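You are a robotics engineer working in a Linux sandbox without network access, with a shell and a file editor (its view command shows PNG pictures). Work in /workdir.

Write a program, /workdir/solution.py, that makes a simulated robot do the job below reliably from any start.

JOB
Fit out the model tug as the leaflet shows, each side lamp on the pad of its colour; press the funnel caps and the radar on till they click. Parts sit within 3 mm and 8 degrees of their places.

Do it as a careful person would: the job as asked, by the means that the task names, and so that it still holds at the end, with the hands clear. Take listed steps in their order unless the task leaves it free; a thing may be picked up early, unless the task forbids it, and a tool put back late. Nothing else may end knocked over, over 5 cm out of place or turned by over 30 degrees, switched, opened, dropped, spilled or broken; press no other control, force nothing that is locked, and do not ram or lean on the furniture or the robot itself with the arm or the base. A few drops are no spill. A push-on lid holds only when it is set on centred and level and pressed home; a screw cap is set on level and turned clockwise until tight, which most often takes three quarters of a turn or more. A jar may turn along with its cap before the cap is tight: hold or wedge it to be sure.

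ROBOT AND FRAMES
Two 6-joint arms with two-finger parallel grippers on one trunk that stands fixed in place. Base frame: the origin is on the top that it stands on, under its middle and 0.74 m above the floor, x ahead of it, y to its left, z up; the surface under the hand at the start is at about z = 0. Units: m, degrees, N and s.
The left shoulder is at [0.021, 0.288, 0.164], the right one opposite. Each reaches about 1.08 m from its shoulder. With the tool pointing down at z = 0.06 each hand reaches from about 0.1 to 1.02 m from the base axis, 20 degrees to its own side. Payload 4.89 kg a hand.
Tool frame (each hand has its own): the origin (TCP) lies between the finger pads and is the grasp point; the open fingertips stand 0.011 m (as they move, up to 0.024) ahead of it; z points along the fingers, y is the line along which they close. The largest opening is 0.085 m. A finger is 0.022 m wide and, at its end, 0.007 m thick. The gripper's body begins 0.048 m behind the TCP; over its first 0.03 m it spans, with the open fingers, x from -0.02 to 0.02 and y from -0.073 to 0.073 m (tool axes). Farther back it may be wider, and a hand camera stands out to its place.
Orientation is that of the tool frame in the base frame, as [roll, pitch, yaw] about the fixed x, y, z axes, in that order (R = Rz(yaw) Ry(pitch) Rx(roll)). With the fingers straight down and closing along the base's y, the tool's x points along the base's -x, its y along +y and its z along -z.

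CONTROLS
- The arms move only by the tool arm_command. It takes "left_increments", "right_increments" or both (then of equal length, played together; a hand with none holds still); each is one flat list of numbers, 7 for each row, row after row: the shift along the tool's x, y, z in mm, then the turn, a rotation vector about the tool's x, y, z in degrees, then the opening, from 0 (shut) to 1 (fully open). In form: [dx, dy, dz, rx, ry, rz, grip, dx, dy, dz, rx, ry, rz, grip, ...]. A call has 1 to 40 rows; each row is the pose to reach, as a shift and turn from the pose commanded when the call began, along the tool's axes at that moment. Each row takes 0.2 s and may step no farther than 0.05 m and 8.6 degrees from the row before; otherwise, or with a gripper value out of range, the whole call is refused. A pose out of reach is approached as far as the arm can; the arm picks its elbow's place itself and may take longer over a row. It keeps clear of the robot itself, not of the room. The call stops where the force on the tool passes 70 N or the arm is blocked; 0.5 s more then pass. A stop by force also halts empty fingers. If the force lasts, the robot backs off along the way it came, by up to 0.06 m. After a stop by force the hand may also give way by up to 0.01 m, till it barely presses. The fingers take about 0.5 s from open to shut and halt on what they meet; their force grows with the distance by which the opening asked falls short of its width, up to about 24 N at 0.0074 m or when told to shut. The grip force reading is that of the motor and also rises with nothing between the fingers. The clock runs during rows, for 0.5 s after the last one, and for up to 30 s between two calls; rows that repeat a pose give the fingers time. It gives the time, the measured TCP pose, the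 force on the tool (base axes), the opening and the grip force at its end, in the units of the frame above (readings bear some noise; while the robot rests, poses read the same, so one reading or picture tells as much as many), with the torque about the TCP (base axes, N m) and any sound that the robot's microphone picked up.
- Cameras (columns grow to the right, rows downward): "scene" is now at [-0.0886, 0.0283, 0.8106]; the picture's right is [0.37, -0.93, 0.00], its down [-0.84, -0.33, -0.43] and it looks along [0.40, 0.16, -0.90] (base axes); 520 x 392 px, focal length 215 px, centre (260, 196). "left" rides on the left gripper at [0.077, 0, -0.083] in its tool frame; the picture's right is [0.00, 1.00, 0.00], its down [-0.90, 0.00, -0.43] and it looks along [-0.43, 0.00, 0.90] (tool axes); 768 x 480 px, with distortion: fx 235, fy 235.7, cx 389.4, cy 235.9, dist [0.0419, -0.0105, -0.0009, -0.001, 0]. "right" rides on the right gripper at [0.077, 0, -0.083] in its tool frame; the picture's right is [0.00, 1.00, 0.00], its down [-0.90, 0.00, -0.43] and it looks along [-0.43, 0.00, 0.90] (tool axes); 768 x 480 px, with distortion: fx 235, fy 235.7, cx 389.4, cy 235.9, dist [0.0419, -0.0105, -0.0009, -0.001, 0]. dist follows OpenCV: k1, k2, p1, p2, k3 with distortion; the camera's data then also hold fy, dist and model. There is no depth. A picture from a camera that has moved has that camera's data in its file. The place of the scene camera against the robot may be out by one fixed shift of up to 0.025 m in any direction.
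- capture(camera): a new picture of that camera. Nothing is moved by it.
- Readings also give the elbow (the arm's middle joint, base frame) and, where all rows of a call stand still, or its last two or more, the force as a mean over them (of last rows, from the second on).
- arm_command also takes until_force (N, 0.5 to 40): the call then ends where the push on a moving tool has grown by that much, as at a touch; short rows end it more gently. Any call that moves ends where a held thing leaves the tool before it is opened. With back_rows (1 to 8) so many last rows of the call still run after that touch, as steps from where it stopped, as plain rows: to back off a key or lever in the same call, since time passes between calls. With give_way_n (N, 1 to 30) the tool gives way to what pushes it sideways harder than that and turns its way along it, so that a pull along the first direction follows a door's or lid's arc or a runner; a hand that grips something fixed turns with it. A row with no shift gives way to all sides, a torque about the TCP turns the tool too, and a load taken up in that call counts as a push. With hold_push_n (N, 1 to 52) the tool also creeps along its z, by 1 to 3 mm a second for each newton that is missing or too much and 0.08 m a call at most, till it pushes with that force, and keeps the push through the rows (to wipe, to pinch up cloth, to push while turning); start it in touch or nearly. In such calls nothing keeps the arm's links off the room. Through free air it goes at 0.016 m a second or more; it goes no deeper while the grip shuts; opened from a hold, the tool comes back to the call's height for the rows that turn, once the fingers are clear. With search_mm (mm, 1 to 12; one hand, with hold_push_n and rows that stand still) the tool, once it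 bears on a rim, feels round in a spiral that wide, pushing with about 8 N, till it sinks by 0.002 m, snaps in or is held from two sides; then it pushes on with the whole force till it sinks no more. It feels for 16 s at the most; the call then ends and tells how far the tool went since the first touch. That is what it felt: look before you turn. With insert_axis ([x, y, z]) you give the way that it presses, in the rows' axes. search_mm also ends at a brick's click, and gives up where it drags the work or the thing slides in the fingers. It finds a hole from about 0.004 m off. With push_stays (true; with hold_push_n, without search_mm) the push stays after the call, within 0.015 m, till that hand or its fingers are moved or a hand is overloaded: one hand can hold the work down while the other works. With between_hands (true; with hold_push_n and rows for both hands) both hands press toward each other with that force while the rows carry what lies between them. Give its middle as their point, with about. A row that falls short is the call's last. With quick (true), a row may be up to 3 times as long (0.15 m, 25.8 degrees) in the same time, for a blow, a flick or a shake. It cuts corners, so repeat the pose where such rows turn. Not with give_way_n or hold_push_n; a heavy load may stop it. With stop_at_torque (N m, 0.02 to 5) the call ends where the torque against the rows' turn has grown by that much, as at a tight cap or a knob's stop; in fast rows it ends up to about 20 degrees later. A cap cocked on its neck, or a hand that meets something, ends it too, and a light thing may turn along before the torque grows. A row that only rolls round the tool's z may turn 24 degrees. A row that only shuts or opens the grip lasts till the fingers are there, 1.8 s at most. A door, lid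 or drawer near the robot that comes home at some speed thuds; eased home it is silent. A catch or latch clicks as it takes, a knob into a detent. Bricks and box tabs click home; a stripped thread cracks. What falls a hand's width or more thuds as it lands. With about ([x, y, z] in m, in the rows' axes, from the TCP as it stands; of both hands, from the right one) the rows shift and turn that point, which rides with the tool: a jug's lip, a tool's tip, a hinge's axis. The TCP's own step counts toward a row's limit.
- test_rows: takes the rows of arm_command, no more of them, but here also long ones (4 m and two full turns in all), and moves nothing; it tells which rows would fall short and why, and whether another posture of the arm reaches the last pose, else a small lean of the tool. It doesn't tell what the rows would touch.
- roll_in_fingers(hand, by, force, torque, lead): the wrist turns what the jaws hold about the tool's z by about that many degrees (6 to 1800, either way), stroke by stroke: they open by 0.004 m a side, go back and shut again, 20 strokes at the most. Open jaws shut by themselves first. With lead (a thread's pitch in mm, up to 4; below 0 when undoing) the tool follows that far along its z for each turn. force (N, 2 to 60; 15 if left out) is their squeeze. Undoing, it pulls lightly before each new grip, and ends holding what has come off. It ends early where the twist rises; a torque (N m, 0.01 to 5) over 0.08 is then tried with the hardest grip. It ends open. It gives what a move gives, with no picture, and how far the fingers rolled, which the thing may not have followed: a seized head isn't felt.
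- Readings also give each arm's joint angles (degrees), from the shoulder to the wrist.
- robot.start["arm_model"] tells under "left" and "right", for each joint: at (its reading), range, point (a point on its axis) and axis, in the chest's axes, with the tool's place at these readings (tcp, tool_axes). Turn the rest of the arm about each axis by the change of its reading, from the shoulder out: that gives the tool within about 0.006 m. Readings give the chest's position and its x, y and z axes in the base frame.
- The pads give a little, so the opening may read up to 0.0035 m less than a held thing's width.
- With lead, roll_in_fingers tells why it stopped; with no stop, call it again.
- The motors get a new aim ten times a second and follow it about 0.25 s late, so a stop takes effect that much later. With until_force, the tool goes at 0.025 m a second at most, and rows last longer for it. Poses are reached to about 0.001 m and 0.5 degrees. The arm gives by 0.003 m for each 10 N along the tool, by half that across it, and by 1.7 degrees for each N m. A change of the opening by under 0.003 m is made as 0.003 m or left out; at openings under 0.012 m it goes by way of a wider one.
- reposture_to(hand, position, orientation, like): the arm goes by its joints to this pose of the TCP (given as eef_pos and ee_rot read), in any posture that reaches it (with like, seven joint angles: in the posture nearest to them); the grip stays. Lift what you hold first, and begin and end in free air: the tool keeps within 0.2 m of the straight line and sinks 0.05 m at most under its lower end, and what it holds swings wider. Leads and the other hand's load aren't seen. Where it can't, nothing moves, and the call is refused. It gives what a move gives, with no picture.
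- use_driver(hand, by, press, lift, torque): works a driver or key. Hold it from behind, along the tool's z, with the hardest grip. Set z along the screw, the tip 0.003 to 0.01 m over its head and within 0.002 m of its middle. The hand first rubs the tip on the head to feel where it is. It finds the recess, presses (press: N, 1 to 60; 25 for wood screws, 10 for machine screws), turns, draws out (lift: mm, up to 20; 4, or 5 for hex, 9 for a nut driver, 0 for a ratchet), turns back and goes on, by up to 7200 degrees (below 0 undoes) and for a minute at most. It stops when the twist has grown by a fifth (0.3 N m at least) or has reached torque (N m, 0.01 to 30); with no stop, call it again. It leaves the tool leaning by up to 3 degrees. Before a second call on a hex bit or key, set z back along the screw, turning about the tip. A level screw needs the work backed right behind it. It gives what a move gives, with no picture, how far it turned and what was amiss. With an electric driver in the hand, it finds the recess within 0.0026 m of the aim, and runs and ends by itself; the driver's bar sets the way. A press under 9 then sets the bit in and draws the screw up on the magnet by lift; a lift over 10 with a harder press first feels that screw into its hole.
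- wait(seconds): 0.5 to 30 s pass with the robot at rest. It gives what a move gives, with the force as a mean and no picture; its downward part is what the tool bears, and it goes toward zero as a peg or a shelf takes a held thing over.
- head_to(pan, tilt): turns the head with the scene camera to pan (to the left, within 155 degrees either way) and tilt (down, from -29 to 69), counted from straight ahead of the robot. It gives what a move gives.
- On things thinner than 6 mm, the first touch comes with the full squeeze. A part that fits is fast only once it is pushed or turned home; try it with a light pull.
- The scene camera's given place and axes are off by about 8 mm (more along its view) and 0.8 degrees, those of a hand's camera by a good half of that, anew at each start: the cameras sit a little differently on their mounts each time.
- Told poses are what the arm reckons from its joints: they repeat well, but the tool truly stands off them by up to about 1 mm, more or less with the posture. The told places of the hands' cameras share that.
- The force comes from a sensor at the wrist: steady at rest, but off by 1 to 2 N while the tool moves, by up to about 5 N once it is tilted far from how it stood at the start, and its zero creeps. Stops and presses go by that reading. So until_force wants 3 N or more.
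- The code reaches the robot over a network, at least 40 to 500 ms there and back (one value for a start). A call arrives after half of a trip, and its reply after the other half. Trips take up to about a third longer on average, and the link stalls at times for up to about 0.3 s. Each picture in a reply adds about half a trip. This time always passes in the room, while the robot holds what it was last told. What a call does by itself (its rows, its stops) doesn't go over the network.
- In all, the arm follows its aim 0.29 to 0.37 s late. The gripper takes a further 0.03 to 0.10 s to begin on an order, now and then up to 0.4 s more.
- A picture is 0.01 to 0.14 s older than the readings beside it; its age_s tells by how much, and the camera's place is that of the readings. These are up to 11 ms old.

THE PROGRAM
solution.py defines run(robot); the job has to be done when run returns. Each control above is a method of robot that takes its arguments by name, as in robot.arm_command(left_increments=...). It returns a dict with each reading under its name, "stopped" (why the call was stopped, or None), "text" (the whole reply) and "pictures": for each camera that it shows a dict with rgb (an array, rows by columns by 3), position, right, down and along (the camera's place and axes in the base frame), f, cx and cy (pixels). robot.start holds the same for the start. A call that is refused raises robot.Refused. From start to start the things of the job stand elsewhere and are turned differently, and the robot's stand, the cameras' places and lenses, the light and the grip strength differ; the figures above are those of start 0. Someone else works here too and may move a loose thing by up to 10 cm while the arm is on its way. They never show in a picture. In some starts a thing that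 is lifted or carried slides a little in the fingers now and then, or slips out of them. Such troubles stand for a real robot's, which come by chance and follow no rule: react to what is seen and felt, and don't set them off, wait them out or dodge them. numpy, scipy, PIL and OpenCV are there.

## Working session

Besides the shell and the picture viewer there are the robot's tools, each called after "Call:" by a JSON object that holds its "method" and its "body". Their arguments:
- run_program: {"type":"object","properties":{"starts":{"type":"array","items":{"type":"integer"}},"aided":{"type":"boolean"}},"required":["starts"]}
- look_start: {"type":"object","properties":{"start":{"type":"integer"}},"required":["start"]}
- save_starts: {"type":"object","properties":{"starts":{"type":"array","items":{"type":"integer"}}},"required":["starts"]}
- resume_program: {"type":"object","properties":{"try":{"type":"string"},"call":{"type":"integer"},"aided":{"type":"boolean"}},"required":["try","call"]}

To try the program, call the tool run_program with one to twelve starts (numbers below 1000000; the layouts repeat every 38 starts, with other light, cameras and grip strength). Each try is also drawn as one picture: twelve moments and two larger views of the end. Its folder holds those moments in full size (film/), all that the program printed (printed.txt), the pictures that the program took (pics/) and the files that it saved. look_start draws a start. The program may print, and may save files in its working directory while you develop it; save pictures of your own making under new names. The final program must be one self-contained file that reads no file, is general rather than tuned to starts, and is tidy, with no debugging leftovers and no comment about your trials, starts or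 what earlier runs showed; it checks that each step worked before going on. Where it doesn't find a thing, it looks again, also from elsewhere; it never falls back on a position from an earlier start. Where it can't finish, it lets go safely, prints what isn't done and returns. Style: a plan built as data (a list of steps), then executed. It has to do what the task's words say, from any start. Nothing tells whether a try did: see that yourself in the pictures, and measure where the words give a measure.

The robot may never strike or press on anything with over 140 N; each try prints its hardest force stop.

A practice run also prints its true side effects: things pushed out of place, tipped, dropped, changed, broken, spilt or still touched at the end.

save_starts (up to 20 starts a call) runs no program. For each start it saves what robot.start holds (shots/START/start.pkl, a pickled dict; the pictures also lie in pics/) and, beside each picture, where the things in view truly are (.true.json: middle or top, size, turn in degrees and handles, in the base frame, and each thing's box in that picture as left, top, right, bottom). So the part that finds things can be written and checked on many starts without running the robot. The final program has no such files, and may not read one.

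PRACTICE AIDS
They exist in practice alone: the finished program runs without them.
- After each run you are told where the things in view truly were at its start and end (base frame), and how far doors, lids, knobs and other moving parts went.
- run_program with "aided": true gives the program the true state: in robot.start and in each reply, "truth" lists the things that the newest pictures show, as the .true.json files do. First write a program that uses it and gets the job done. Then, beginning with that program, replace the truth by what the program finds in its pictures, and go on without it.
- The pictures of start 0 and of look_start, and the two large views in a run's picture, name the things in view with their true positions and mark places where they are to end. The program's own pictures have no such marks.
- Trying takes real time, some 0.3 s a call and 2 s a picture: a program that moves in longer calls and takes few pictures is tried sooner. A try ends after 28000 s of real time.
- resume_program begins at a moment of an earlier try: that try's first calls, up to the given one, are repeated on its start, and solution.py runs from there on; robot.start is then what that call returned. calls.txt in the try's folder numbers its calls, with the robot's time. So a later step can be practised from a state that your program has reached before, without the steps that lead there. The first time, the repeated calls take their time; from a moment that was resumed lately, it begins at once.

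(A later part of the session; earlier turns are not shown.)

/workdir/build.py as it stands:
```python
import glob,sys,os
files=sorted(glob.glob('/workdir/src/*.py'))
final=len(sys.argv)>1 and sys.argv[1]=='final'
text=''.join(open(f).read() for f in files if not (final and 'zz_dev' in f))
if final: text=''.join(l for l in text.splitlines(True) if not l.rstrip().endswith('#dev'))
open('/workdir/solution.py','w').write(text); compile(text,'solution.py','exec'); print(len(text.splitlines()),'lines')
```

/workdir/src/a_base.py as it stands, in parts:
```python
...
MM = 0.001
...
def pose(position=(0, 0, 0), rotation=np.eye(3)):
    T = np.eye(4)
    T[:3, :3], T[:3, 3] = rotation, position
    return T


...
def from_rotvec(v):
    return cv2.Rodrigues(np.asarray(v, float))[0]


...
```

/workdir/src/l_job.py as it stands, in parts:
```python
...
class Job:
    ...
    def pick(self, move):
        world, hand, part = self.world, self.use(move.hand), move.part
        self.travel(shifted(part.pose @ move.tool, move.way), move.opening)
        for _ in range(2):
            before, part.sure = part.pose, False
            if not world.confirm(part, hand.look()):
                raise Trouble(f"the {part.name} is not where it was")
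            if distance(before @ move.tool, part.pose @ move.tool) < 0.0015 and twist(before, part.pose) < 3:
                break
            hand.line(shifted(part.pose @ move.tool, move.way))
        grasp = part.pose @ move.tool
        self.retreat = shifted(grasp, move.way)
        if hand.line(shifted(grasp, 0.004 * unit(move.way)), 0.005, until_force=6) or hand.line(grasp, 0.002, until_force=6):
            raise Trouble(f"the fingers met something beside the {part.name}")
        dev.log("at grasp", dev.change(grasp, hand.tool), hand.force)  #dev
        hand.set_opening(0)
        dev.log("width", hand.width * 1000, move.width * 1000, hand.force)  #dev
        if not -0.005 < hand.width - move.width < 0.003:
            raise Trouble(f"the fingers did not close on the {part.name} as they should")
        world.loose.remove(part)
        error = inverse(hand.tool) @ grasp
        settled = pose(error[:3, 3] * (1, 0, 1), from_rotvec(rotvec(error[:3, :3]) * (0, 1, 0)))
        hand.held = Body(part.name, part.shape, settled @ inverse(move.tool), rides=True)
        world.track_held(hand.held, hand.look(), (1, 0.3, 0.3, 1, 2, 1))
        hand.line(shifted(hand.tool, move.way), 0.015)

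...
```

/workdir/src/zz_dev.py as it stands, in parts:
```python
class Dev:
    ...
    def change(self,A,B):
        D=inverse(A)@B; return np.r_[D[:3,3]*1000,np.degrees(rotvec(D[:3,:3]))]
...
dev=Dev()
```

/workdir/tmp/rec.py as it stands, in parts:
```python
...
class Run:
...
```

```bash
cd /workdir && export OMP_NUM_THREADS=1 && mv src/zz_dev.py src/z_dev.py && sed -i 's/zz_dev/z_dev/' build.py && python3 - <<'E'
exec(open('tmp/rec.py').read())
R=Run('012')
def meas(r): return pose(r['right_eef_pos'],Rotation.from_euler('xyz',r['right_ee_rot'],degrees=True).as_matrix())
M=meas(R.calls[0][2]); C=M.copy(); out=[]
np.set_printoptions(precision=1,suppress=True,linewidth=200)
for n,(name,kw,r) in enumerate(R.calls[:125]):
    if 'right_increments' in kw and not isinstance(r,str):
        row=np.array(kw['right_increments'][-7:]); D=pose(row[:3]*MM,from_rotvec(np.radians(row[3:6])))
        M2=meas(r); C=C@D
        if n>45: print(n,len(kw['right_increments'])//7,'row',row[:6],'err',dev.change(M@D,M2),'cmd',dev.change(C,M2),'U' if 'until_force' in kw else '',r['stopped'] and 'STOP' or '')
        M=M2
        if r['stopped']: C=M.copy()
E
```

```text
46 14 row [  1.9 107.2  69.1   3.7  -3.8 -88.3] err [ 0.1  0.5 -0.3 -0.   0.2  0. ] cmd [ 0.3  0.3 -0.6  0.   0.2 -0.1]  
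48 2 row [-0.5 -2.   0.3  0.  -0.2 -0.5] err [-0.3 -0.2 -0.5 -0.  -0.3 -0. ] cmd [-0.1  0.1 -1.1  0.  -0.1 -0.1]  
50 11 row [ 0.2  0.3 51.5 -0.   0.3 -0.4] err [ 0.3 -0.3  0.1 -0.   0.2  0. ] cmd [ 0.1 -0.2 -1.1  0.   0.1 -0.1] U 
51 2 row [-0.3  0.3  3.9  0.  -0.2 -0. ] err [ 0.2 -0.3  0.6  0.   0.2 -0.1] cmd [ 0.3 -0.5 -0.5  0.   0.3 -0.2] U 
52 2 row [0. 0. 0. 0. 0. 0.] err [-0.2  0.2 -0.3  0.   0.   0. ] cmd [ 0.1 -0.3 -0.8  0.   0.3 -0.2]  
54 5 row [  0.2   0.  -55.    0.    0.    0. ] err [0.6 0.  0.  0.  0.  0. ] cmd [ 0.4 -0.2 -0.8  0.   0.3 -0.2]  
55 19 row [ 49.2 490.7 -61.9   6.4  -5.3 -76.8] err [-0.3 -1.7  0.   0.2 -0.1  0.2] cmd [ 0.5 -0.2 -1.1 -0.1 -0.   0. ]  
57 5 row [ 0.8  0.1 36.2 -0.5  0.3  0.9] err [-0.2  0.2  0.3  0.   0.   0.2] cmd [ 0.3  0.1 -0.8 -0.1 -0.   0.2]  
59 2 row [ 0.4  0.3  5.6 -0.4 -0.4 -0.5] err [-0.2  0.   0.3 -0.1 -0.1 -0.1] cmd [ 0.1  0.1 -0.5 -0.2 -0.1  0.1]  
60 13 row [ 0.3 -0.  12.7  0.1  0.1  0.1] err [-0.6  0.3 -7.9 -0.1  0.  -0.1] cmd [-0.6  0.5 -8.4 -0.3 -0.1 -0. ] U STOP
61 2 row [ 0.5 -0.4 -7.1  0.1 -0.   0.1] err [ 0.4 -0.3 -0.2  0.4 -0.1 -0.1] cmd [ 0.4 -0.3 -0.2  0.4 -0.1 -0.1]  
63 2 row [-0.9  0.3  2.3 -0.9  0.1 -0.2] err [-0.2 -0.1 -0.  -0.1  0.   0.2] cmd [ 0.2 -0.3 -0.2  0.2 -0.   0.1]  
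64 14 row [ 0.4  0.  13.   0.1 -0.  -0.2] err [-0.2  0.3 -0.8 -0.1  0.   0.2] cmd [ 0.  -0.1 -1.   0.1  0.   0.3] U STOP
65 2 row [0. 0. 0. 0. 0. 0.] err [-0.4 -1.   0.4  0.   0.   0. ] cmd [-0.4 -1.   0.4  0.   0.   0. ]  
66 6 row [ -0.3  -5.9 -54.7   0.    0.    0. ] err [ 0.9  0.4 -0.3 -0.  -0.  -0.1] cmd [ 0.5 -0.7  0.1 -0.  -0.  -0.1]  
68 15 row [ 377.3 -195.4   82.8    1.6   -6.8   65.9] err [-1.5  0.4 -0.3 -0.1 -0.  -0.3] cmd [-2.6 -0.2 -0.  -0.1 -0.  -0.4]  
70 2 row [ 0.7 -1.9  0.4 -0.   0.  -0.1] err [-0.1 -0.2 -0.6  0.  -0.   0. ] cmd [-2.8 -0.4 -0.6 -0.1 -0.  -0.4]  
72 11 row [10.7 -0.1 50.4 -0.1  0.  -0.4] err [-0.5  0.3  0.  -0.  -0.  -0.1] cmd [-3.2 -0.2 -0.6 -0.1 -0.  -0.5] U 
73 3 row [ 1.3 -0.3  3.9  0.   0.   0.1] err [ 1.  -0.4  0.1 -0.  -0.  -0.1] cmd [-2.2 -0.6 -0.4 -0.1 -0.  -0.5] U 
74 2 row [0. 0. 0. 0. 0. 0.] err [-0.1  0.1 -0.4  0.   0.   0. ] cmd [-2.3 -0.5 -0.8 -0.1 -0.  -0.5]  
76 5 row [-11.4  -0.  -53.8   0.    0.    0. ] err [-0.  -0.2  0.4  0.   0.   0. ] cmd [-2.4 -0.7 -0.4 -0.1 -0.  -0.5]  
77 17 row [  56.8  436.7  -73.8  -15.4   -1.6 -108.5] err [-0.1 -2.2  0.9  0.2  0.3 -0. ] cmd [ 0.4  0.1 -0.3  0.2  0.3 -0.5]  
79 5 row [ 7.3  2.3 36.8 -0.5 -1.4 -0.4] err [ 0.6  0.5  0.1  0.  -0.   0.1] cmd [ 1.2  0.4 -0.3  0.2  0.2 -0.5]  
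81 2 row [ 0.2 -0.4  7.2 -0.8 -0.   0.1] err [-0.5 -0.2 -0.1 -0.2 -0.2  0.2] cmd [ 0.7  0.2 -0.3  0.   0.1 -0.3]  
82 2 row [ 0.5  0.2  0.1  0.2  0.2 -0.2] err [-0.1  0.2  0.7  0.1  0.   0. ] cmd [ 0.6  0.4  0.3  0.1  0.1 -0.2]  
83 13 row [ 3.1 -0.2 12.  -0.1 -0.  -0. ] err [-0.5  0.1 -2.2  0.1  0.   0. ] cmd [ 0.1  0.5 -1.9  0.2  0.1 -0.2] U STOP
84 2 row [0. 0. 0. 0. 0. 0.] err [-0.1  0.1  0.   0.   0.   0. ] cmd [-0.1  0.1  0.   0.   0.   0. ]  
85 6 row [ -8.2  -3.8 -54.2   0.    0.    0. ] err [-0.3 -0.3 -0.3  0.   0.   0. ] cmd [-0.4 -0.3 -0.3  0.   0.   0. ]  
87 17 row [382.7  81.7  -3.8   5.3   9.7 106.3] err [-1.  -0.4  0.2  0.1  0.1 -0.2] cmd [-1.2 -0.  -0.2  0.1  0.1 -0.2]  
89 2 row [ 0.8 -1.8 -0.2 -0.1 -0.1 -0.1] err [ 0.1  0.1 -0.4  0.1  0.1  0.1] cmd [-1.   0.1 -0.7  0.2  0.2 -0.1]  
91 11 row [-0.1  0.5 51.4 -0.1 -0.1 -0.7] err [0.1 0.5 0.3 0.1 0.2 0.2] cmd [-0.8  0.4 -0.4  0.3  0.4  0. ] U 
92 2 row [-0.1 -0.5  3.7 -0.1 -0.2 -0.2] err [-0.8 -0.2 -0.2 -0.4 -0.   0.2] cmd [-1.6  0.2 -0.7 -0.1  0.4  0.2] U 
93 2 row [0. 0. 0. 0. 0. 0.] err [ 0.1 -0.  -0.2  0.2 -0.5 -0.5] cmd [-1.4  0.2 -0.9  0.1 -0.1 -0.3]  
95 5 row [ -0.5   0.2 -55.    0.    0.    0. ] err [ 0.  -0.   0.2  0.   0.   0. ] cmd [-1.3  0.3 -0.7  0.1 -0.1 -0.3]  
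96 7 row [ 47.4 135.8 -73.2   4.5  -5.1 -15. ] err [-0.6 -0.3  0.1 -0.2  0.2  0. ] cmd [-1.1 -0.4 -0.2 -0.1  0.1 -0.3]  
98 5 row [ 1.  -0.4 38.7  0.1 -0.8 -0.5] err [-0.5  0.  -0.7  0.1 -0.1  0.1] cmd [-1.5 -0.3 -0.9  0.  -0.  -0.2]  
100 2 row [ 0.4 -0.6  5.4 -0.2  0.6 -0.5] err [ 1.1  0.3  0.8  0.2  0.1 -0.1] cmd [-0.4 -0.1 -0.2  0.2  0.1 -0.3]  
101 2 row [-1.1 -0.3 -0.8 -0.2 -0.1  0.1] err [-0.6  0.  -0.3 -0.2 -0.1  0.4] cmd [-1.  -0.  -0.4  0.  -0.1  0.1]  
102 2 row [ 0.6 -0.   0.3  0.2  0.1 -0.4] err [-0.3 -0.6 -0.2  0.2  0.1 -0.1] cmd [-1.3 -0.6 -0.6  0.2  0.1  0. ]  
103 14 row [ 0.6  0.7 13.5 -0.2 -0.1  0.1] err [ 0.1  0.4 -0.4  0.2  0.1 -0.1] cmd [-1.2 -0.2 -1.   0.4  0.2 -0.1] U 
104 2 row [0. 0. 0. 0. 0. 0.] err [-0.1  0.1  1.  -0.4 -0.3  0. ] cmd [-1.2 -0.2  0.  -0.  -0.1 -0.1]  
105 6 row [ -5.   -4.5 -54.6   0.    0.    0. ] err [ 0.4  0.  -0.6  0.   0.   0. ] cmd [-0.7 -0.2 -0.6 -0.  -0.1 -0.1]  
107 9 row [-160.7  -51.9   91.5   -2.4    6.8   45. ] err [-0.7  0.1  1.3  0.2  0.1  0.1] cmd [-1.3  0.8  0.2  0.1  0.   0. ]  
109 10 row [ 0.  -0.9 49.7 -0.2 -0.1 -0.4] err [ 0.5  0.1 -0.1  0.3  0.1 -0.1] cmd [-0.8  0.9  0.1  0.4  0.1 -0. ] U 
110 3 row [-0.5 -0.1  4.1 -0.3 -0.1  0.1] err [ 0.4  0.1 -0.1 -0.3  0.2 -0.1] cmd [-0.3  0.9 -0.1  0.1  0.3 -0.1] U 
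111 2 row [0. 0. 0. 0. 0. 0.] err [-0.2 -0.2 -0.2 -0.  -0.1 -0. ] cmd [-0.5  0.7 -0.3  0.1  0.2 -0.1]  
113 5 row [  0.1   0.3 -55.    0.    0.    0. ] err [0.1 0.  0.1 0.  0.1 0. ] cmd [-0.6  0.8 -0.2  0.1  0.3 -0.1]  
114 6 row [  0.2   0.3 -60.    0.    0.    0. ] err [ 0.6 -0.2  0.   0.   0.   0. ] cmd [-0.3  0.7 -0.2  0.1  0.3 -0.1]  
115 7 row [  52.2 -152.5   59.4    0.7    0.6   12.6] err [-1.   0.7  0.2 -0.  -0.3  0.1] cmd [-1.2  1.2 -0.5  0.1 -0.  -0.1]  
117 10 row [ 0.6  0.1 49.9  0.1  0.3 -0.1] err [ 0.3 -0.5  0.2  0.1  0.2  0.1] cmd [-0.9  0.5 -0.3  0.2  0.2 -0. ] U 
118 6 row [-0.4  0.6  5.7 -0.1 -0.2 -0.1] err [ 0.2 -0.  -1.  -0.  -0.3  0.1] cmd [-0.7  0.5 -1.2  0.2 -0.1  0.1] U STOP
119 2 row [0. 0. 0. 0. 0. 0.] err [ 0.   0.1 -0.  -0.1 -0.  -0. ] cmd [ 0.   0.1 -0.  -0.1 -0.  -0. ]  
120 6 row [  0.4  -0.5 -55.    0.    0.    0. ] err [-0.  -0.3  0.2  0.   0.   0. ] cmd [-0.  -0.3  0.2 -0.1 -0.  -0. ]  
121 9 row [ -0.1  -0.4   0.   -0.2  -0.8 -45. ] err [-0.4  0.2 -0.   0.   0.3 -0.2] cmd [-0.2 -0.1  0.2 -0.1  0.2 -0.2]  
123 2 row [ 1.1 -1.5 -0.1 -0.2 -0.1 -0.1] err [-0.1 -0.  -0.  -0.3 -0.1  0.1] cmd [-0.3 -0.1  0.1 -0.4  0.1 -0.1]  
```

```bash
cd /workdir && ls -la . src tmp | head -120 && cat build.py
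```

```text
.:
total 136
drwxr-xr-x  9 agent agent  4096 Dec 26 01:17 .
drwxr-xr-x 22 root  root   4096 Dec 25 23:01 ..
-rw-r--r--  1 agent agent   399 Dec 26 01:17 build.py
drwxr-xr-x  2 agent agent  4096 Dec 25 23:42 data
-rw-r--r--  1 agent agent  1592 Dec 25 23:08 lib0.py
drwxr-xr-x  2 agent agent  4096 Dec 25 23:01 pics
drwxr-xr-x 27 agent agent  4096 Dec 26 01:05 runs
drwxr-xr-x 40 agent agent  4096 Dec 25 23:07 shots
-rw-r--r--  1 agent agent 89396 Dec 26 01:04 solution.py
drwxr-xr-x  2 agent agent  4096 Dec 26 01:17 src
drwxr-xr-x  3 agent agent  4096 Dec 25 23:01 start0
drwxr-xr-x  3 agent agent  4096 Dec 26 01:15 tmp

src:
total 116
drwxr-xr-x 2 agent agent  4096 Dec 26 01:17 .
drwxr-xr-x 9 agent agent  4096 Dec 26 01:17 ..
-rw-r--r-- 1 agent agent  2554 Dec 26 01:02 a_base.py
-rw-r--r-- 1 agent agent  2703 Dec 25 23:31 b_kin.py
-rw-r--r-- 1 agent agent  2741 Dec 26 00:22 c_paints.py
-rw-r--r-- 1 agent agent  6448 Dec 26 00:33 c_shapes.py
-rw-r--r-- 1 agent agent  1685 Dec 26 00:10 d_hand.py
-rw-r--r-- 1 agent agent  4875 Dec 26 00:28 d_parts.py
-rw-r--r-- 1 agent agent 12002 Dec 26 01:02 e_vision.py
-rw-r--r-- 1 agent agent  5973 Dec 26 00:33 f_search.py
-rw-r--r-- 1 agent agent 12192 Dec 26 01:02 g_world.py
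-rw-r--r-- 1 agent agent  7485 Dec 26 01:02 h_space.py
-rw-r--r-- 1 agent agent 11448 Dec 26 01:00 i_moves.py
-rw-r--r-- 1 agent agent  1094 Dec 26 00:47 j_plan.py
-rw-r--r-- 1 agent agent  2526 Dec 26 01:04 k_hand.py
-rw-r--r-- 1 agent agent 12287 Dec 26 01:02 l_job.py
-rw-r--r-- 1 agent agent  3383 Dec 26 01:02 z_dev.py

tmp:
total 607480
drwxr-xr-x 3 agent agent      4096 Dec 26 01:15 .
drwxr-xr-x 9 agent agent      4096 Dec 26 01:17 ..
-rw-r--r-- 1 agent agent      4059 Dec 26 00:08 P.json
-rw-r--r-- 1 agent agent   1065021 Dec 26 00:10 a.png
-rw-r--r-- 1 agent agent      1023 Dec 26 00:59 a.txt
-rw-r--r-- 1 agent agent   2824367 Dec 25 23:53 b.png
-rw-r--r-- 1 agent agent      1326 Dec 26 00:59 b.txt
-rw-r--r-- 1 agent agent      4890 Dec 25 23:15 ba.py
-rw-r--r-- 1 agent agent 405811039 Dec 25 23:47 best.pkl
-rw-r--r-- 1 agent agent      5445 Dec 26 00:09 cal.pkl
-rw-r--r-- 1 agent agent      3248 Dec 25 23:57 collect.py
-rw-r--r-- 1 agent agent      1034 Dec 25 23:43 crops.py
-rw-r--r-- 1 agent agent      1085 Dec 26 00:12 det.py
-rw-r--r-- 1 agent agent      1316 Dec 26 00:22 det2.py
-rw-r--r-- 1 agent agent       924 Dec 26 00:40 det3.py
-rw-r--r-- 1 agent agent      1431 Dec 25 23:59 em.py
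-rw-r--r-- 1 agent agent       978 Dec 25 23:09 leaf.py
-rw-r--r-- 1 agent agent   2465849 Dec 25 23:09 leafA.png
-rw-r--r-- 1 agent agent   2447423 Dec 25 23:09 leafB.png
-rw-r--r-- 1 agent agent      3857 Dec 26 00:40 lib.py
-rw-r--r-- 1 agent agent   3515977 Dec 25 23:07 m0.png
-rw-r--r-- 1 agent agent   3189840 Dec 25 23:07 m1.png
-rw-r--r-- 1 agent agent      9076 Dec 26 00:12 measure.py
-rw-r--r-- 1 agent agent   2423462 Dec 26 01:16 o.png
-rw-r--r-- 1 agent agent      1144 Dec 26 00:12 o1
-rw-r--r-- 1 agent agent      1133 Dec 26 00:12 o2
-rw-r--r-- 1 agent agent      1294 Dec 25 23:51 pads.py
-rw-r--r-- 1 agent agent   9260116 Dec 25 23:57 pix.pkl
-rw-r--r-- 1 agent agent      1832 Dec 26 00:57 plan1.py
-rw-r--r-- 1 agent agent      1293 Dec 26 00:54 plan2.py
-rw-r--r-- 1 agent agent      8407 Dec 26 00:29 ps.txt
-rw-r--r-- 1 agent agent 188777573 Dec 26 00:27 radar.pkl
-rw-r--r-- 1 agent agent      2127 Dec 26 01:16 rec.py
-rw-r--r-- 1 agent agent       850 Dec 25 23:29 room.py
-rw-r--r-- 1 agent agent     82702 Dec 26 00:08 state.pkl
-rw-r--r-- 1 agent agent      1522 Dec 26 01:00 t.py
-rw-r--r-- 1 agent agent       454 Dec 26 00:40 t2.py
-rw-r--r-- 1 agent agent      1651 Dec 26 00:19 t3.py
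-rw-r--r-- 1 agent agent       926 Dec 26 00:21 t4.py
-rw-r--r-- 1 agent agent       930 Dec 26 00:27 t5.py
-rw-r--r-- 1 agent agent       890 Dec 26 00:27 t6.py
-rw-r--r-- 1 agent agent      1886 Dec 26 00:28 t7.py
-rw-r--r-- 1 agent agent       798 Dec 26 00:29 t8.py
-rw-r--r-- 1 agent agent       246 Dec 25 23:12 truth.py
drwxr-xr-x 2 agent agent      4096 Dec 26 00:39 w
-rw-r--r-- 1 agent agent      2151 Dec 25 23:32 xlib.py
import glob,sys,os
files=sorted(glob.glob('/workdir/src/*.py'))
final=len(sys.argv)>1 and sys.argv[1]=='final'
text=''.join(open(f).read() for f in files if not (final and 'z_dev' in f))
if final: text=''.join(l for l in text.splitlines(True) if not l.rstrip().endswith('#dev'))
open('/workdir/solution.py','w').write(text); compile(text,'solution.py','exec'); print(len(text.splitlines()),'lines')
```

```bash
cd /workdir/src && cat a_base.py b_kin.py c_paints.py c_shapes.py
```

```text
import heapq
import itertools
from dataclasses import dataclass, field, replace
from functools import cached_property, lru_cache

import cv2
import numpy as np
from scipy import ndimage
from scipy.spatial import ConvexHull, cKDTree
from scipy.spatial.transform import Rotation

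MM = 0.001
UP = np.array([0.0, 0.0, 1.0])


# ---------------------------------------------------------------- poses (4 x 4 matrices)

def pose(position=(0, 0, 0), rotation=np.eye(3)):
    T = np.eye(4)
    T[:3, :3], T[:3, 3] = rotation, position
    return T


def rot(axis, degrees):
    """The turn about the x, y or z axis."""
    c, s = np.cos(np.radians(degrees)), np.sin(np.radians(degrees))
    return np.array({"x": [[1, 0, 0], [0, c, -s], [0, s, c]],
                     "y": [[c, 0, s], [0, 1, 0], [-s, 0, c]],
                     "z": [[c, -s, 0], [s, c, 0], [0, 0, 1]]}[axis], float)


def turn(axis, degrees):
    return pose(rotation=rot(axis, degrees))


def inverse(T):
    return pose(-T[:3, :3].T @ T[:3, 3], T[:3, :3].T)


def apply(T, points):
    return np.asarray(points) @ T[:3, :3].T + T[:3, 3]


def shifted(T, shift):
    return pose(T[:3, 3] + shift, T[:3, :3])


def rotvec(R):
    return Rotation.from_matrix(R).as_rotvec()


def from_rotvec(v):
    return cv2.Rodrigues(np.asarray(v, float))[0]


def unit(v):
    return v / np.maximum(np.linalg.norm(v, axis=-1, keepdims=True), 1e-12)


def angle_between(a, b):
    return np.degrees(np.arccos(np.clip(unit(a) @ unit(b), -1, 1)))


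def distance(A, B):
    return np.linalg.norm(A[:3, 3] - B[:3, 3])


def twist(A, B):
    """The angle between two poses."""
    return np.degrees(np.arccos(np.clip((np.sum(A[:3, :3] * B[:3, :3]) - 1) / 2, -1, 1)))


def tilt(T):
    return angle_between(T[:3, 2], UP)


def heading(v):
    return np.degrees(np.arctan2(v[1], v[0]))


def wrap(degrees):
    return (degrees + 180) % 360 - 180


def between(A, B, t):
    """The pose at the fraction t of the straight way from A to B."""
    return pose((1 - t) * A[:3, 3] + t * B[:3, 3], A[:3, :3] @ from_rotvec(t * rotvec(A[:3, :3].T @ B[:3, :3])))


def turn_onto(a, b):
    """The smallest turn that brings the direction a to b."""
    return from_rotvec(unit(np.cross(a, b) + 1e-12) * np.radians(angle_between(a, b)))


def tool_down(position, yaw=0.0, lean=0.0, roll=0.0):
    """A tool pose with the fingers down and the camera behind them, seen along yaw; lean swings them to the camera's side."""
    return pose(position, rot("z", yaw) @ rot("y", lean) @ rot("x", roll) @ np.diag([-1.0, 1.0, -1.0]))


# ---------------------------------------------------------------- the arms' kinematics

SIDES = {"left": 1, "right": -1}
BASE_XY, SHOULDER_Z = np.array([0.06, 0.42]), 0.164
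UPPER_ARM, FOREARM, WRIST_OFFSET, WRIST_LINK, HAND_LENGTH = 0.425, 0.392, 0.134, 0.1, 0.242
JOINT_LOW = np.array([-60, -60, 12, -60, 15, -168])
JOINT_HIGH = np.array([110, 100, 160, 265, 165, 168])
PARK_JOINTS = np.array([40.0, -5.0, 35.0, 30.0, 90.0, 40.0])


def mirrored(T, side):
    """The right arm is the mirror image of the left one."""
    M = np.diag([1.0, side, 1.0, 1.0])
    return M @ T @ M


def arm_frames(q):
    """The left arm's joint centres, from the base out, and its tool pose at the joint angles q."""
    q1, q2, q3, q4, q5, q6 = np.radians(q)
    ahead, across = np.array([np.cos(q1), -np.sin(q1), 0]), np.array([np.sin(q1), np.cos(q1), 0])
    top = np.array([*BASE_XY, SHOULDER_Z])
    elbow = top + UPPER_ARM * (np.sin(q2) * ahead + np.cos(q2) * UP)
    wrist = elbow + FOREARM * (np.sin(q2 + q3) * ahead + np.cos(q2 + q3) * UP)
    pitch = q4 - q2 - q3
    link = np.cos(pitch) * ahead + np.sin(pitch) * UP
    z = np.sin(q5) * np.cross(across, link) - np.cos(q5) * across
    x = -np.cos(q6) * link + np.sin(q6) * np.cross(z, link)
    flange = wrist - WRIST_OFFSET * across + WRIST_LINK * link
    tool = pose(flange + HAND_LENGTH * z, np.c_[x, np.cross(z, x), z])
    inward = -WRIST_OFFSET * across
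    return np.array([top, top + inward, elbow + inward, elbow, wrist, wrist + inward, flange]), tool


def forward(q, side):
    return mirrored(arm_frames(q)[1], side)


def joints_for(T, side):
    """The joint angles (elbow up, wrist ahead) that give the tool pose T, or None."""
    T = mirrored(T, side)
    x, z = T[:3, 0], T[:3, 2]
    flange = T[:3, 3] - HAND_LENGTH * z - [*BASE_XY, SHOULDER_Z]
    radius = np.hypot(*flange[:2])
    if radius < WRIST_OFFSET + 0.03:
        return None
    q1 = -np.arctan2(flange[1], flange[0]) - np.arcsin(WRIST_OFFSET / radius)
    ahead, across = np.array([np.cos(q1), -np.sin(q1), 0]), np.array([np.sin(q1), np.cos(q1), 0])
    link = unit(np.cross(z, across))
    wrist = flange - WRIST_LINK * link
    out, high = wrist @ ahead, wrist[2]
    bend = (out ** 2 + high ** 2 - UPPER_ARM ** 2 - FOREARM ** 2) / (2 * UPPER_ARM * FOREARM)
    if abs(bend) > 1:
        return None
    q3 = np.arccos(bend)
    q2 = np.arctan2(out, high) - np.arctan2(FOREARM * np.sin(q3), UPPER_ARM + FOREARM * np.cos(q3))
    q = np.degrees([q1, q2, q3, q2 + q3 + np.arctan2(link[2], link @ ahead), np.arccos(-z @ across),
                    np.arctan2(x @ np.cross(z, link), -x @ link)])
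    return q if np.all(q >= JOINT_LOW) and np.all(q <= JOINT_HIGH) else None


# ---------------------------------------------------------------- colours

# How each paint looks from shade to full light: red, green, blue and the spread of its hue in per cent.
PAINTS = {
    "mat": [(24, 46, 42, 4), (50, 84, 72, 3.5), (80, 123, 99, 3.5), (105, 158, 127, 3.5)],
    "table": [(26, 22, 16, 5), (53, 44, 32, 6), (100, 76, 53, 4), (140, 102, 68, 3.5), (175, 138, 103, 3.5)],
    "deck": [(70, 60, 40, 6), (106, 85, 58, 5), (171, 130, 80, 4), (205, 168, 114, 4)],
    "peg": [(70, 50, 25, 12), (130, 98, 56, 6), (185, 155, 105, 5)],
    "rope": [(88, 79, 59, 5), (166, 142, 100, 4)],
    "black": [(10, 14, 12, 7), (37, 39, 40, 5), (42, 37, 34, 4), (75, 73, 72, 4)],
    "slate": [(31, 37, 39, 6), (60, 66, 70, 5), (110, 113, 116, 4)],
    "white": [(65, 76, 70, 5), (115, 117, 107, 5), (206, 199, 185, 4)],
    "cream": [(62, 64, 48, 5), (101, 101, 76, 5), (220, 206, 172, 4)],
    "red": [(49, 19, 11, 16), (138, 40, 32, 10), (185, 77, 68, 10)],
    "orange": [(58, 30, 13, 9), (105, 44, 15, 8), (202, 98, 46, 12), (220, 140, 90, 7)],
    "yellow": [(55, 48, 14, 11), (100, 74, 18, 13), (208, 168, 71, 11)],
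    "brass": [(55, 50, 15, 13), (108, 83, 22, 10), (200, 165, 65, 13)],
    "green": [(7, 34, 16, 12), (14, 70, 30, 16)],
    "blue": [(18, 32, 62, 10), (45, 70, 116, 9), (80, 105, 160, 8)],
}
PAINT_INDEX = {name: i for i, name in enumerate(PAINTS)}
LEVELS, DARKEST, BRIGHTEST = 64, np.log(20), np.log(275)
UNSEEN = LEVELS ** 3


def colour_codes(rgb):
    level = ((np.log(np.clip(rgb, 0, 255) + 20) - DARKEST) / (BRIGHTEST - DARKEST) * (LEVELS - 1) + 0.5).astype(np.int32)
    return (level[..., 0] * LEVELS + level[..., 1]) * LEVELS + level[..., 2]


@lru_cache(maxsize=None)
def likeness_table():
    """For each paint and colour code, from 0 to 1: how much likelier that paint is than the surroundings."""
    r, g, b = np.meshgrid(*[np.linspace(DARKEST, BRIGHTEST, LEVELS, dtype=np.float32)] * 3, indexing="ij")
    density = np.zeros((len(PAINTS), LEVELS ** 3), np.float32)
    for row, swatches in zip(density, PAINTS.values()):
        for *rgb, spread in swatches:
            dr, dg, db = (channel.ravel() - np.log(value + 20) for channel, value in zip((r, g, b), rgb))
            hue = ((dr - dg) ** 2 + (db - dg) ** 2) / (spread / 100) ** 2
            row += (1 + hue / 12) ** -7 * np.exp(-((dr + dg + db) / 3) ** 2 / 0.15) / (spread / 100) ** 2 / len(swatches)
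    ground = density[PAINT_INDEX["mat"]] + density[PAINT_INDEX["table"]]
    likeness = density / (density + 0.5 * ground + 0.02 * density.sum(axis=0) + 0.3)
    return np.c_[likeness, np.full(len(PAINTS), 0.5, np.float32)]


@lru_cache(maxsize=None)
def shape_likeness(shape):
    return likeness_table()[shape.probes[2]].max(axis=0)


# ---------------------------------------------------------------- shapes, made of convex pieces (given in mm)

class Solid:
    """A convex piece of one paint. A plain piece hides and hinders, but its edges are not looked for."""

    def __init__(self, paint, corners, plain=False):
        self.paint, self.corners, self.plain = PAINT_INDEX[paint], np.array(corners, float) * MM, plain
        self.hull = ConvexHull(self.corners)
        self.planes = np.unique(self.hull.equations.round(7), axis=0)
        self.centre = (self.corners.min(0) + self.corners.max(0)) / 2
        self.radius = np.linalg.norm(self.corners - self.centre, axis=1).max()

    def depth(self, points):
        """How far the points lie inside."""
        return -(points @ self.planes[:, :3].T + self.planes[:, 3]).max(axis=1)

    def hides(self, points, eye):
        """Whether the sight lines from the points to the eye pass through this piece."""
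        start = points @ self.planes[:, :3].T + self.planes[:, 3] + 0.05 * MM
        change = self.planes[:, :3] @ eye + self.planes[:, 3] - start
        crossing = -start / np.where(change == 0, 1e-12, change)
        return np.where(change < 0, crossing, 0).max(axis=1, initial=0) < np.where(change >= 0, crossing, 1).min(axis=1, initial=1)

    def edge_samples(self, spacing):
        """Rows of point, direction, the normals of the two faces, length and paint."""
        rows = []
        for i, (face, neighbours) in enumerate(zip(self.hull.simplices, self.hull.neighbors)):
            for k, j in enumerate(neighbours):
                a, b = self.hull.equations[[i, j], :3]
                if j > i and a @ b < 0.9999:
                    p, q = self.corners[np.delete(face, k)]
                    length = np.linalg.norm(q - p)
                    n = max(1, round(length / spacing))
                    rows += [[*p + (q - p) * (s + 0.5) / n, *(q - p) / length, *a, *b, length / n, self.paint] for s in range(n)]
        return np.array(rows)

    def skin_samples(self, spacing):
        """Rows of point, normal and paint, spread evenly over the surface."""
        a, b, c = self.corners[self.hull.simplices].transpose(1, 0, 2)
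        areas = np.cumsum(np.linalg.norm(np.cross(b - a, c - a), axis=1) / 2)
        k = np.arange(max(1, round(areas[-1] / spacing ** 2))) + 0.5
        face = np.searchsorted(areas, k * areas[-1] / len(k))
        r, s = np.sqrt(k * 0.7548777 % 1)[:, None], (k * 0.5698403 % 1)[:, None]
        points = (1 - r) * a[face] + r * ((1 - s) * b[face] + s * c[face])
        return np.c_[points, self.hull.equations[face, :3], np.full(len(k), self.paint)]


class Shape:
    def __init__(self, solids, spacing=1.5):
        self.solids, self.spacing = solids, spacing * MM
        self.corners = np.vstack([solid.corners for solid in solids])
        self.centre = (self.corners.min(0) + self.corners.max(0)) / 2
        self.radius = np.linalg.norm(self.corners - self.centre, axis=1).max()

    def exposed(self, rows, lift=0):
        return rows[np.max([solid.depth(rows[:, :3] + lift) for solid in self.solids], axis=0) < 0.02 * MM]

    @cached_property
    def edges(self):
        return self.exposed(np.vstack([solid.edge_samples(self.spacing) for solid in self.solids if not solid.plain]))

    @cached_property
    def skin(self):
        rows = np.vstack([solid.skin_samples(self.spacing) for solid in self.solids])
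        return self.exposed(rows, 0.1 * MM * rows[:, 3:6])

    @cached_property
    def cloud(self):
        """Points all over the surface, some millimetres apart."""
        points = np.r_[self.edges[:, :3], self.skin[:, :3]]
        return np.float32(points[np.unique(points // (2.2 * self.spacing), axis=0, return_index=True)[1]])

    @cached_property
    def rests(self):
        """The directions that point up in the poses in which the shape can lie, upright first."""
        hull, middle = ConvexHull(self.corners), self.skin[:, :3].mean(axis=0)
        normals, heights = hull.equations[:, :3], -hull.equations[:, :3] @ middle - hull.equations[:, 3]
        stable = [n for n, h in zip(normals, heights)
                  if all(np.all(normals @ (h * n + 1.2 * MM * side) <= heights + 1e-6) for side in unit(np.cross(n, np.r_[np.eye(3), -np.eye(3)])))
                  or abs(n[2]) < 0.3 and np.all(normals @ (h * n) <= heights + 1e-6)]
        return np.vstack([UP, np.unique(-np.array(stable).round(3), axis=0)])

    @cached_property
    def probes(self):
        """Some points of the skin, edge samples of a shell just outside it, and the main paints."""
        drawn = [solid for solid in self.solids if not solid.plain]
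        main = [solid for solid in drawn if solid.paint != PAINT_INDEX["peg"]]
        skin = self.skin[np.max([solid.depth(self.skin[:, :3]) for solid in drawn], axis=0) > -0.01 * MM]
        shell = Solid("mat", np.vstack([solid.corners for solid in main]) / MM).edge_samples(self.radius / 4)
        shell[:, :3] += unit(shell[:, 6:9] + shell[:, 9:12]) * (1.5 * MM + 0.03 * self.radius)
        order = np.random.default_rng(0).permutation
        shares = np.bincount(skin[:, 6].astype(int)) / len(skin)
        return np.float32(order(skin)[:240]), np.float32(order(shell)[:240]), sorted({s.paint for s in main if shares[s.paint] > 0.1})

    def hides(self, points, eye):
        hidden, sight = np.zeros(len(points), bool), unit(eye - points)
        for solid in self.solids:
            offset = solid.centre - points
            ahead = np.maximum(np.einsum("ij,ij->i", offset, sight), 0)
            near = np.flatnonzero(~hidden & (np.einsum("ij,ij->i", offset, offset) - ahead ** 2 < solid.radius ** 2))
            if len(near):
                hidden[near] = solid.hides(points[near], eye)
        return hidden


def prism(outline, low, high):
    return [(x, y, z) for x, y in outline for z in (low, high)]


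def box(xs, ys, zs):
    return list(itertools.product(xs, ys, zs))


def both_sides(half):
    return half + [(x, -y) for x, y in half]


def lathe(profile, at=(0, 0, 0), axis="z", facets=24):
    """A round piece from its (radius, height) pairs."""
    angles = np.arange(facets) * 2 * np.pi / facets
    points = np.array([(r * np.cos(a), r * np.sin(a), h) for r, h in profile for a in angles])
    return np.roll(points, "zxy".index(axis), axis=1) + at


def cylinder(diameter, low, high, **where):
    return lathe([(diameter / 2, low), (diameter / 2, high)], **where)
```

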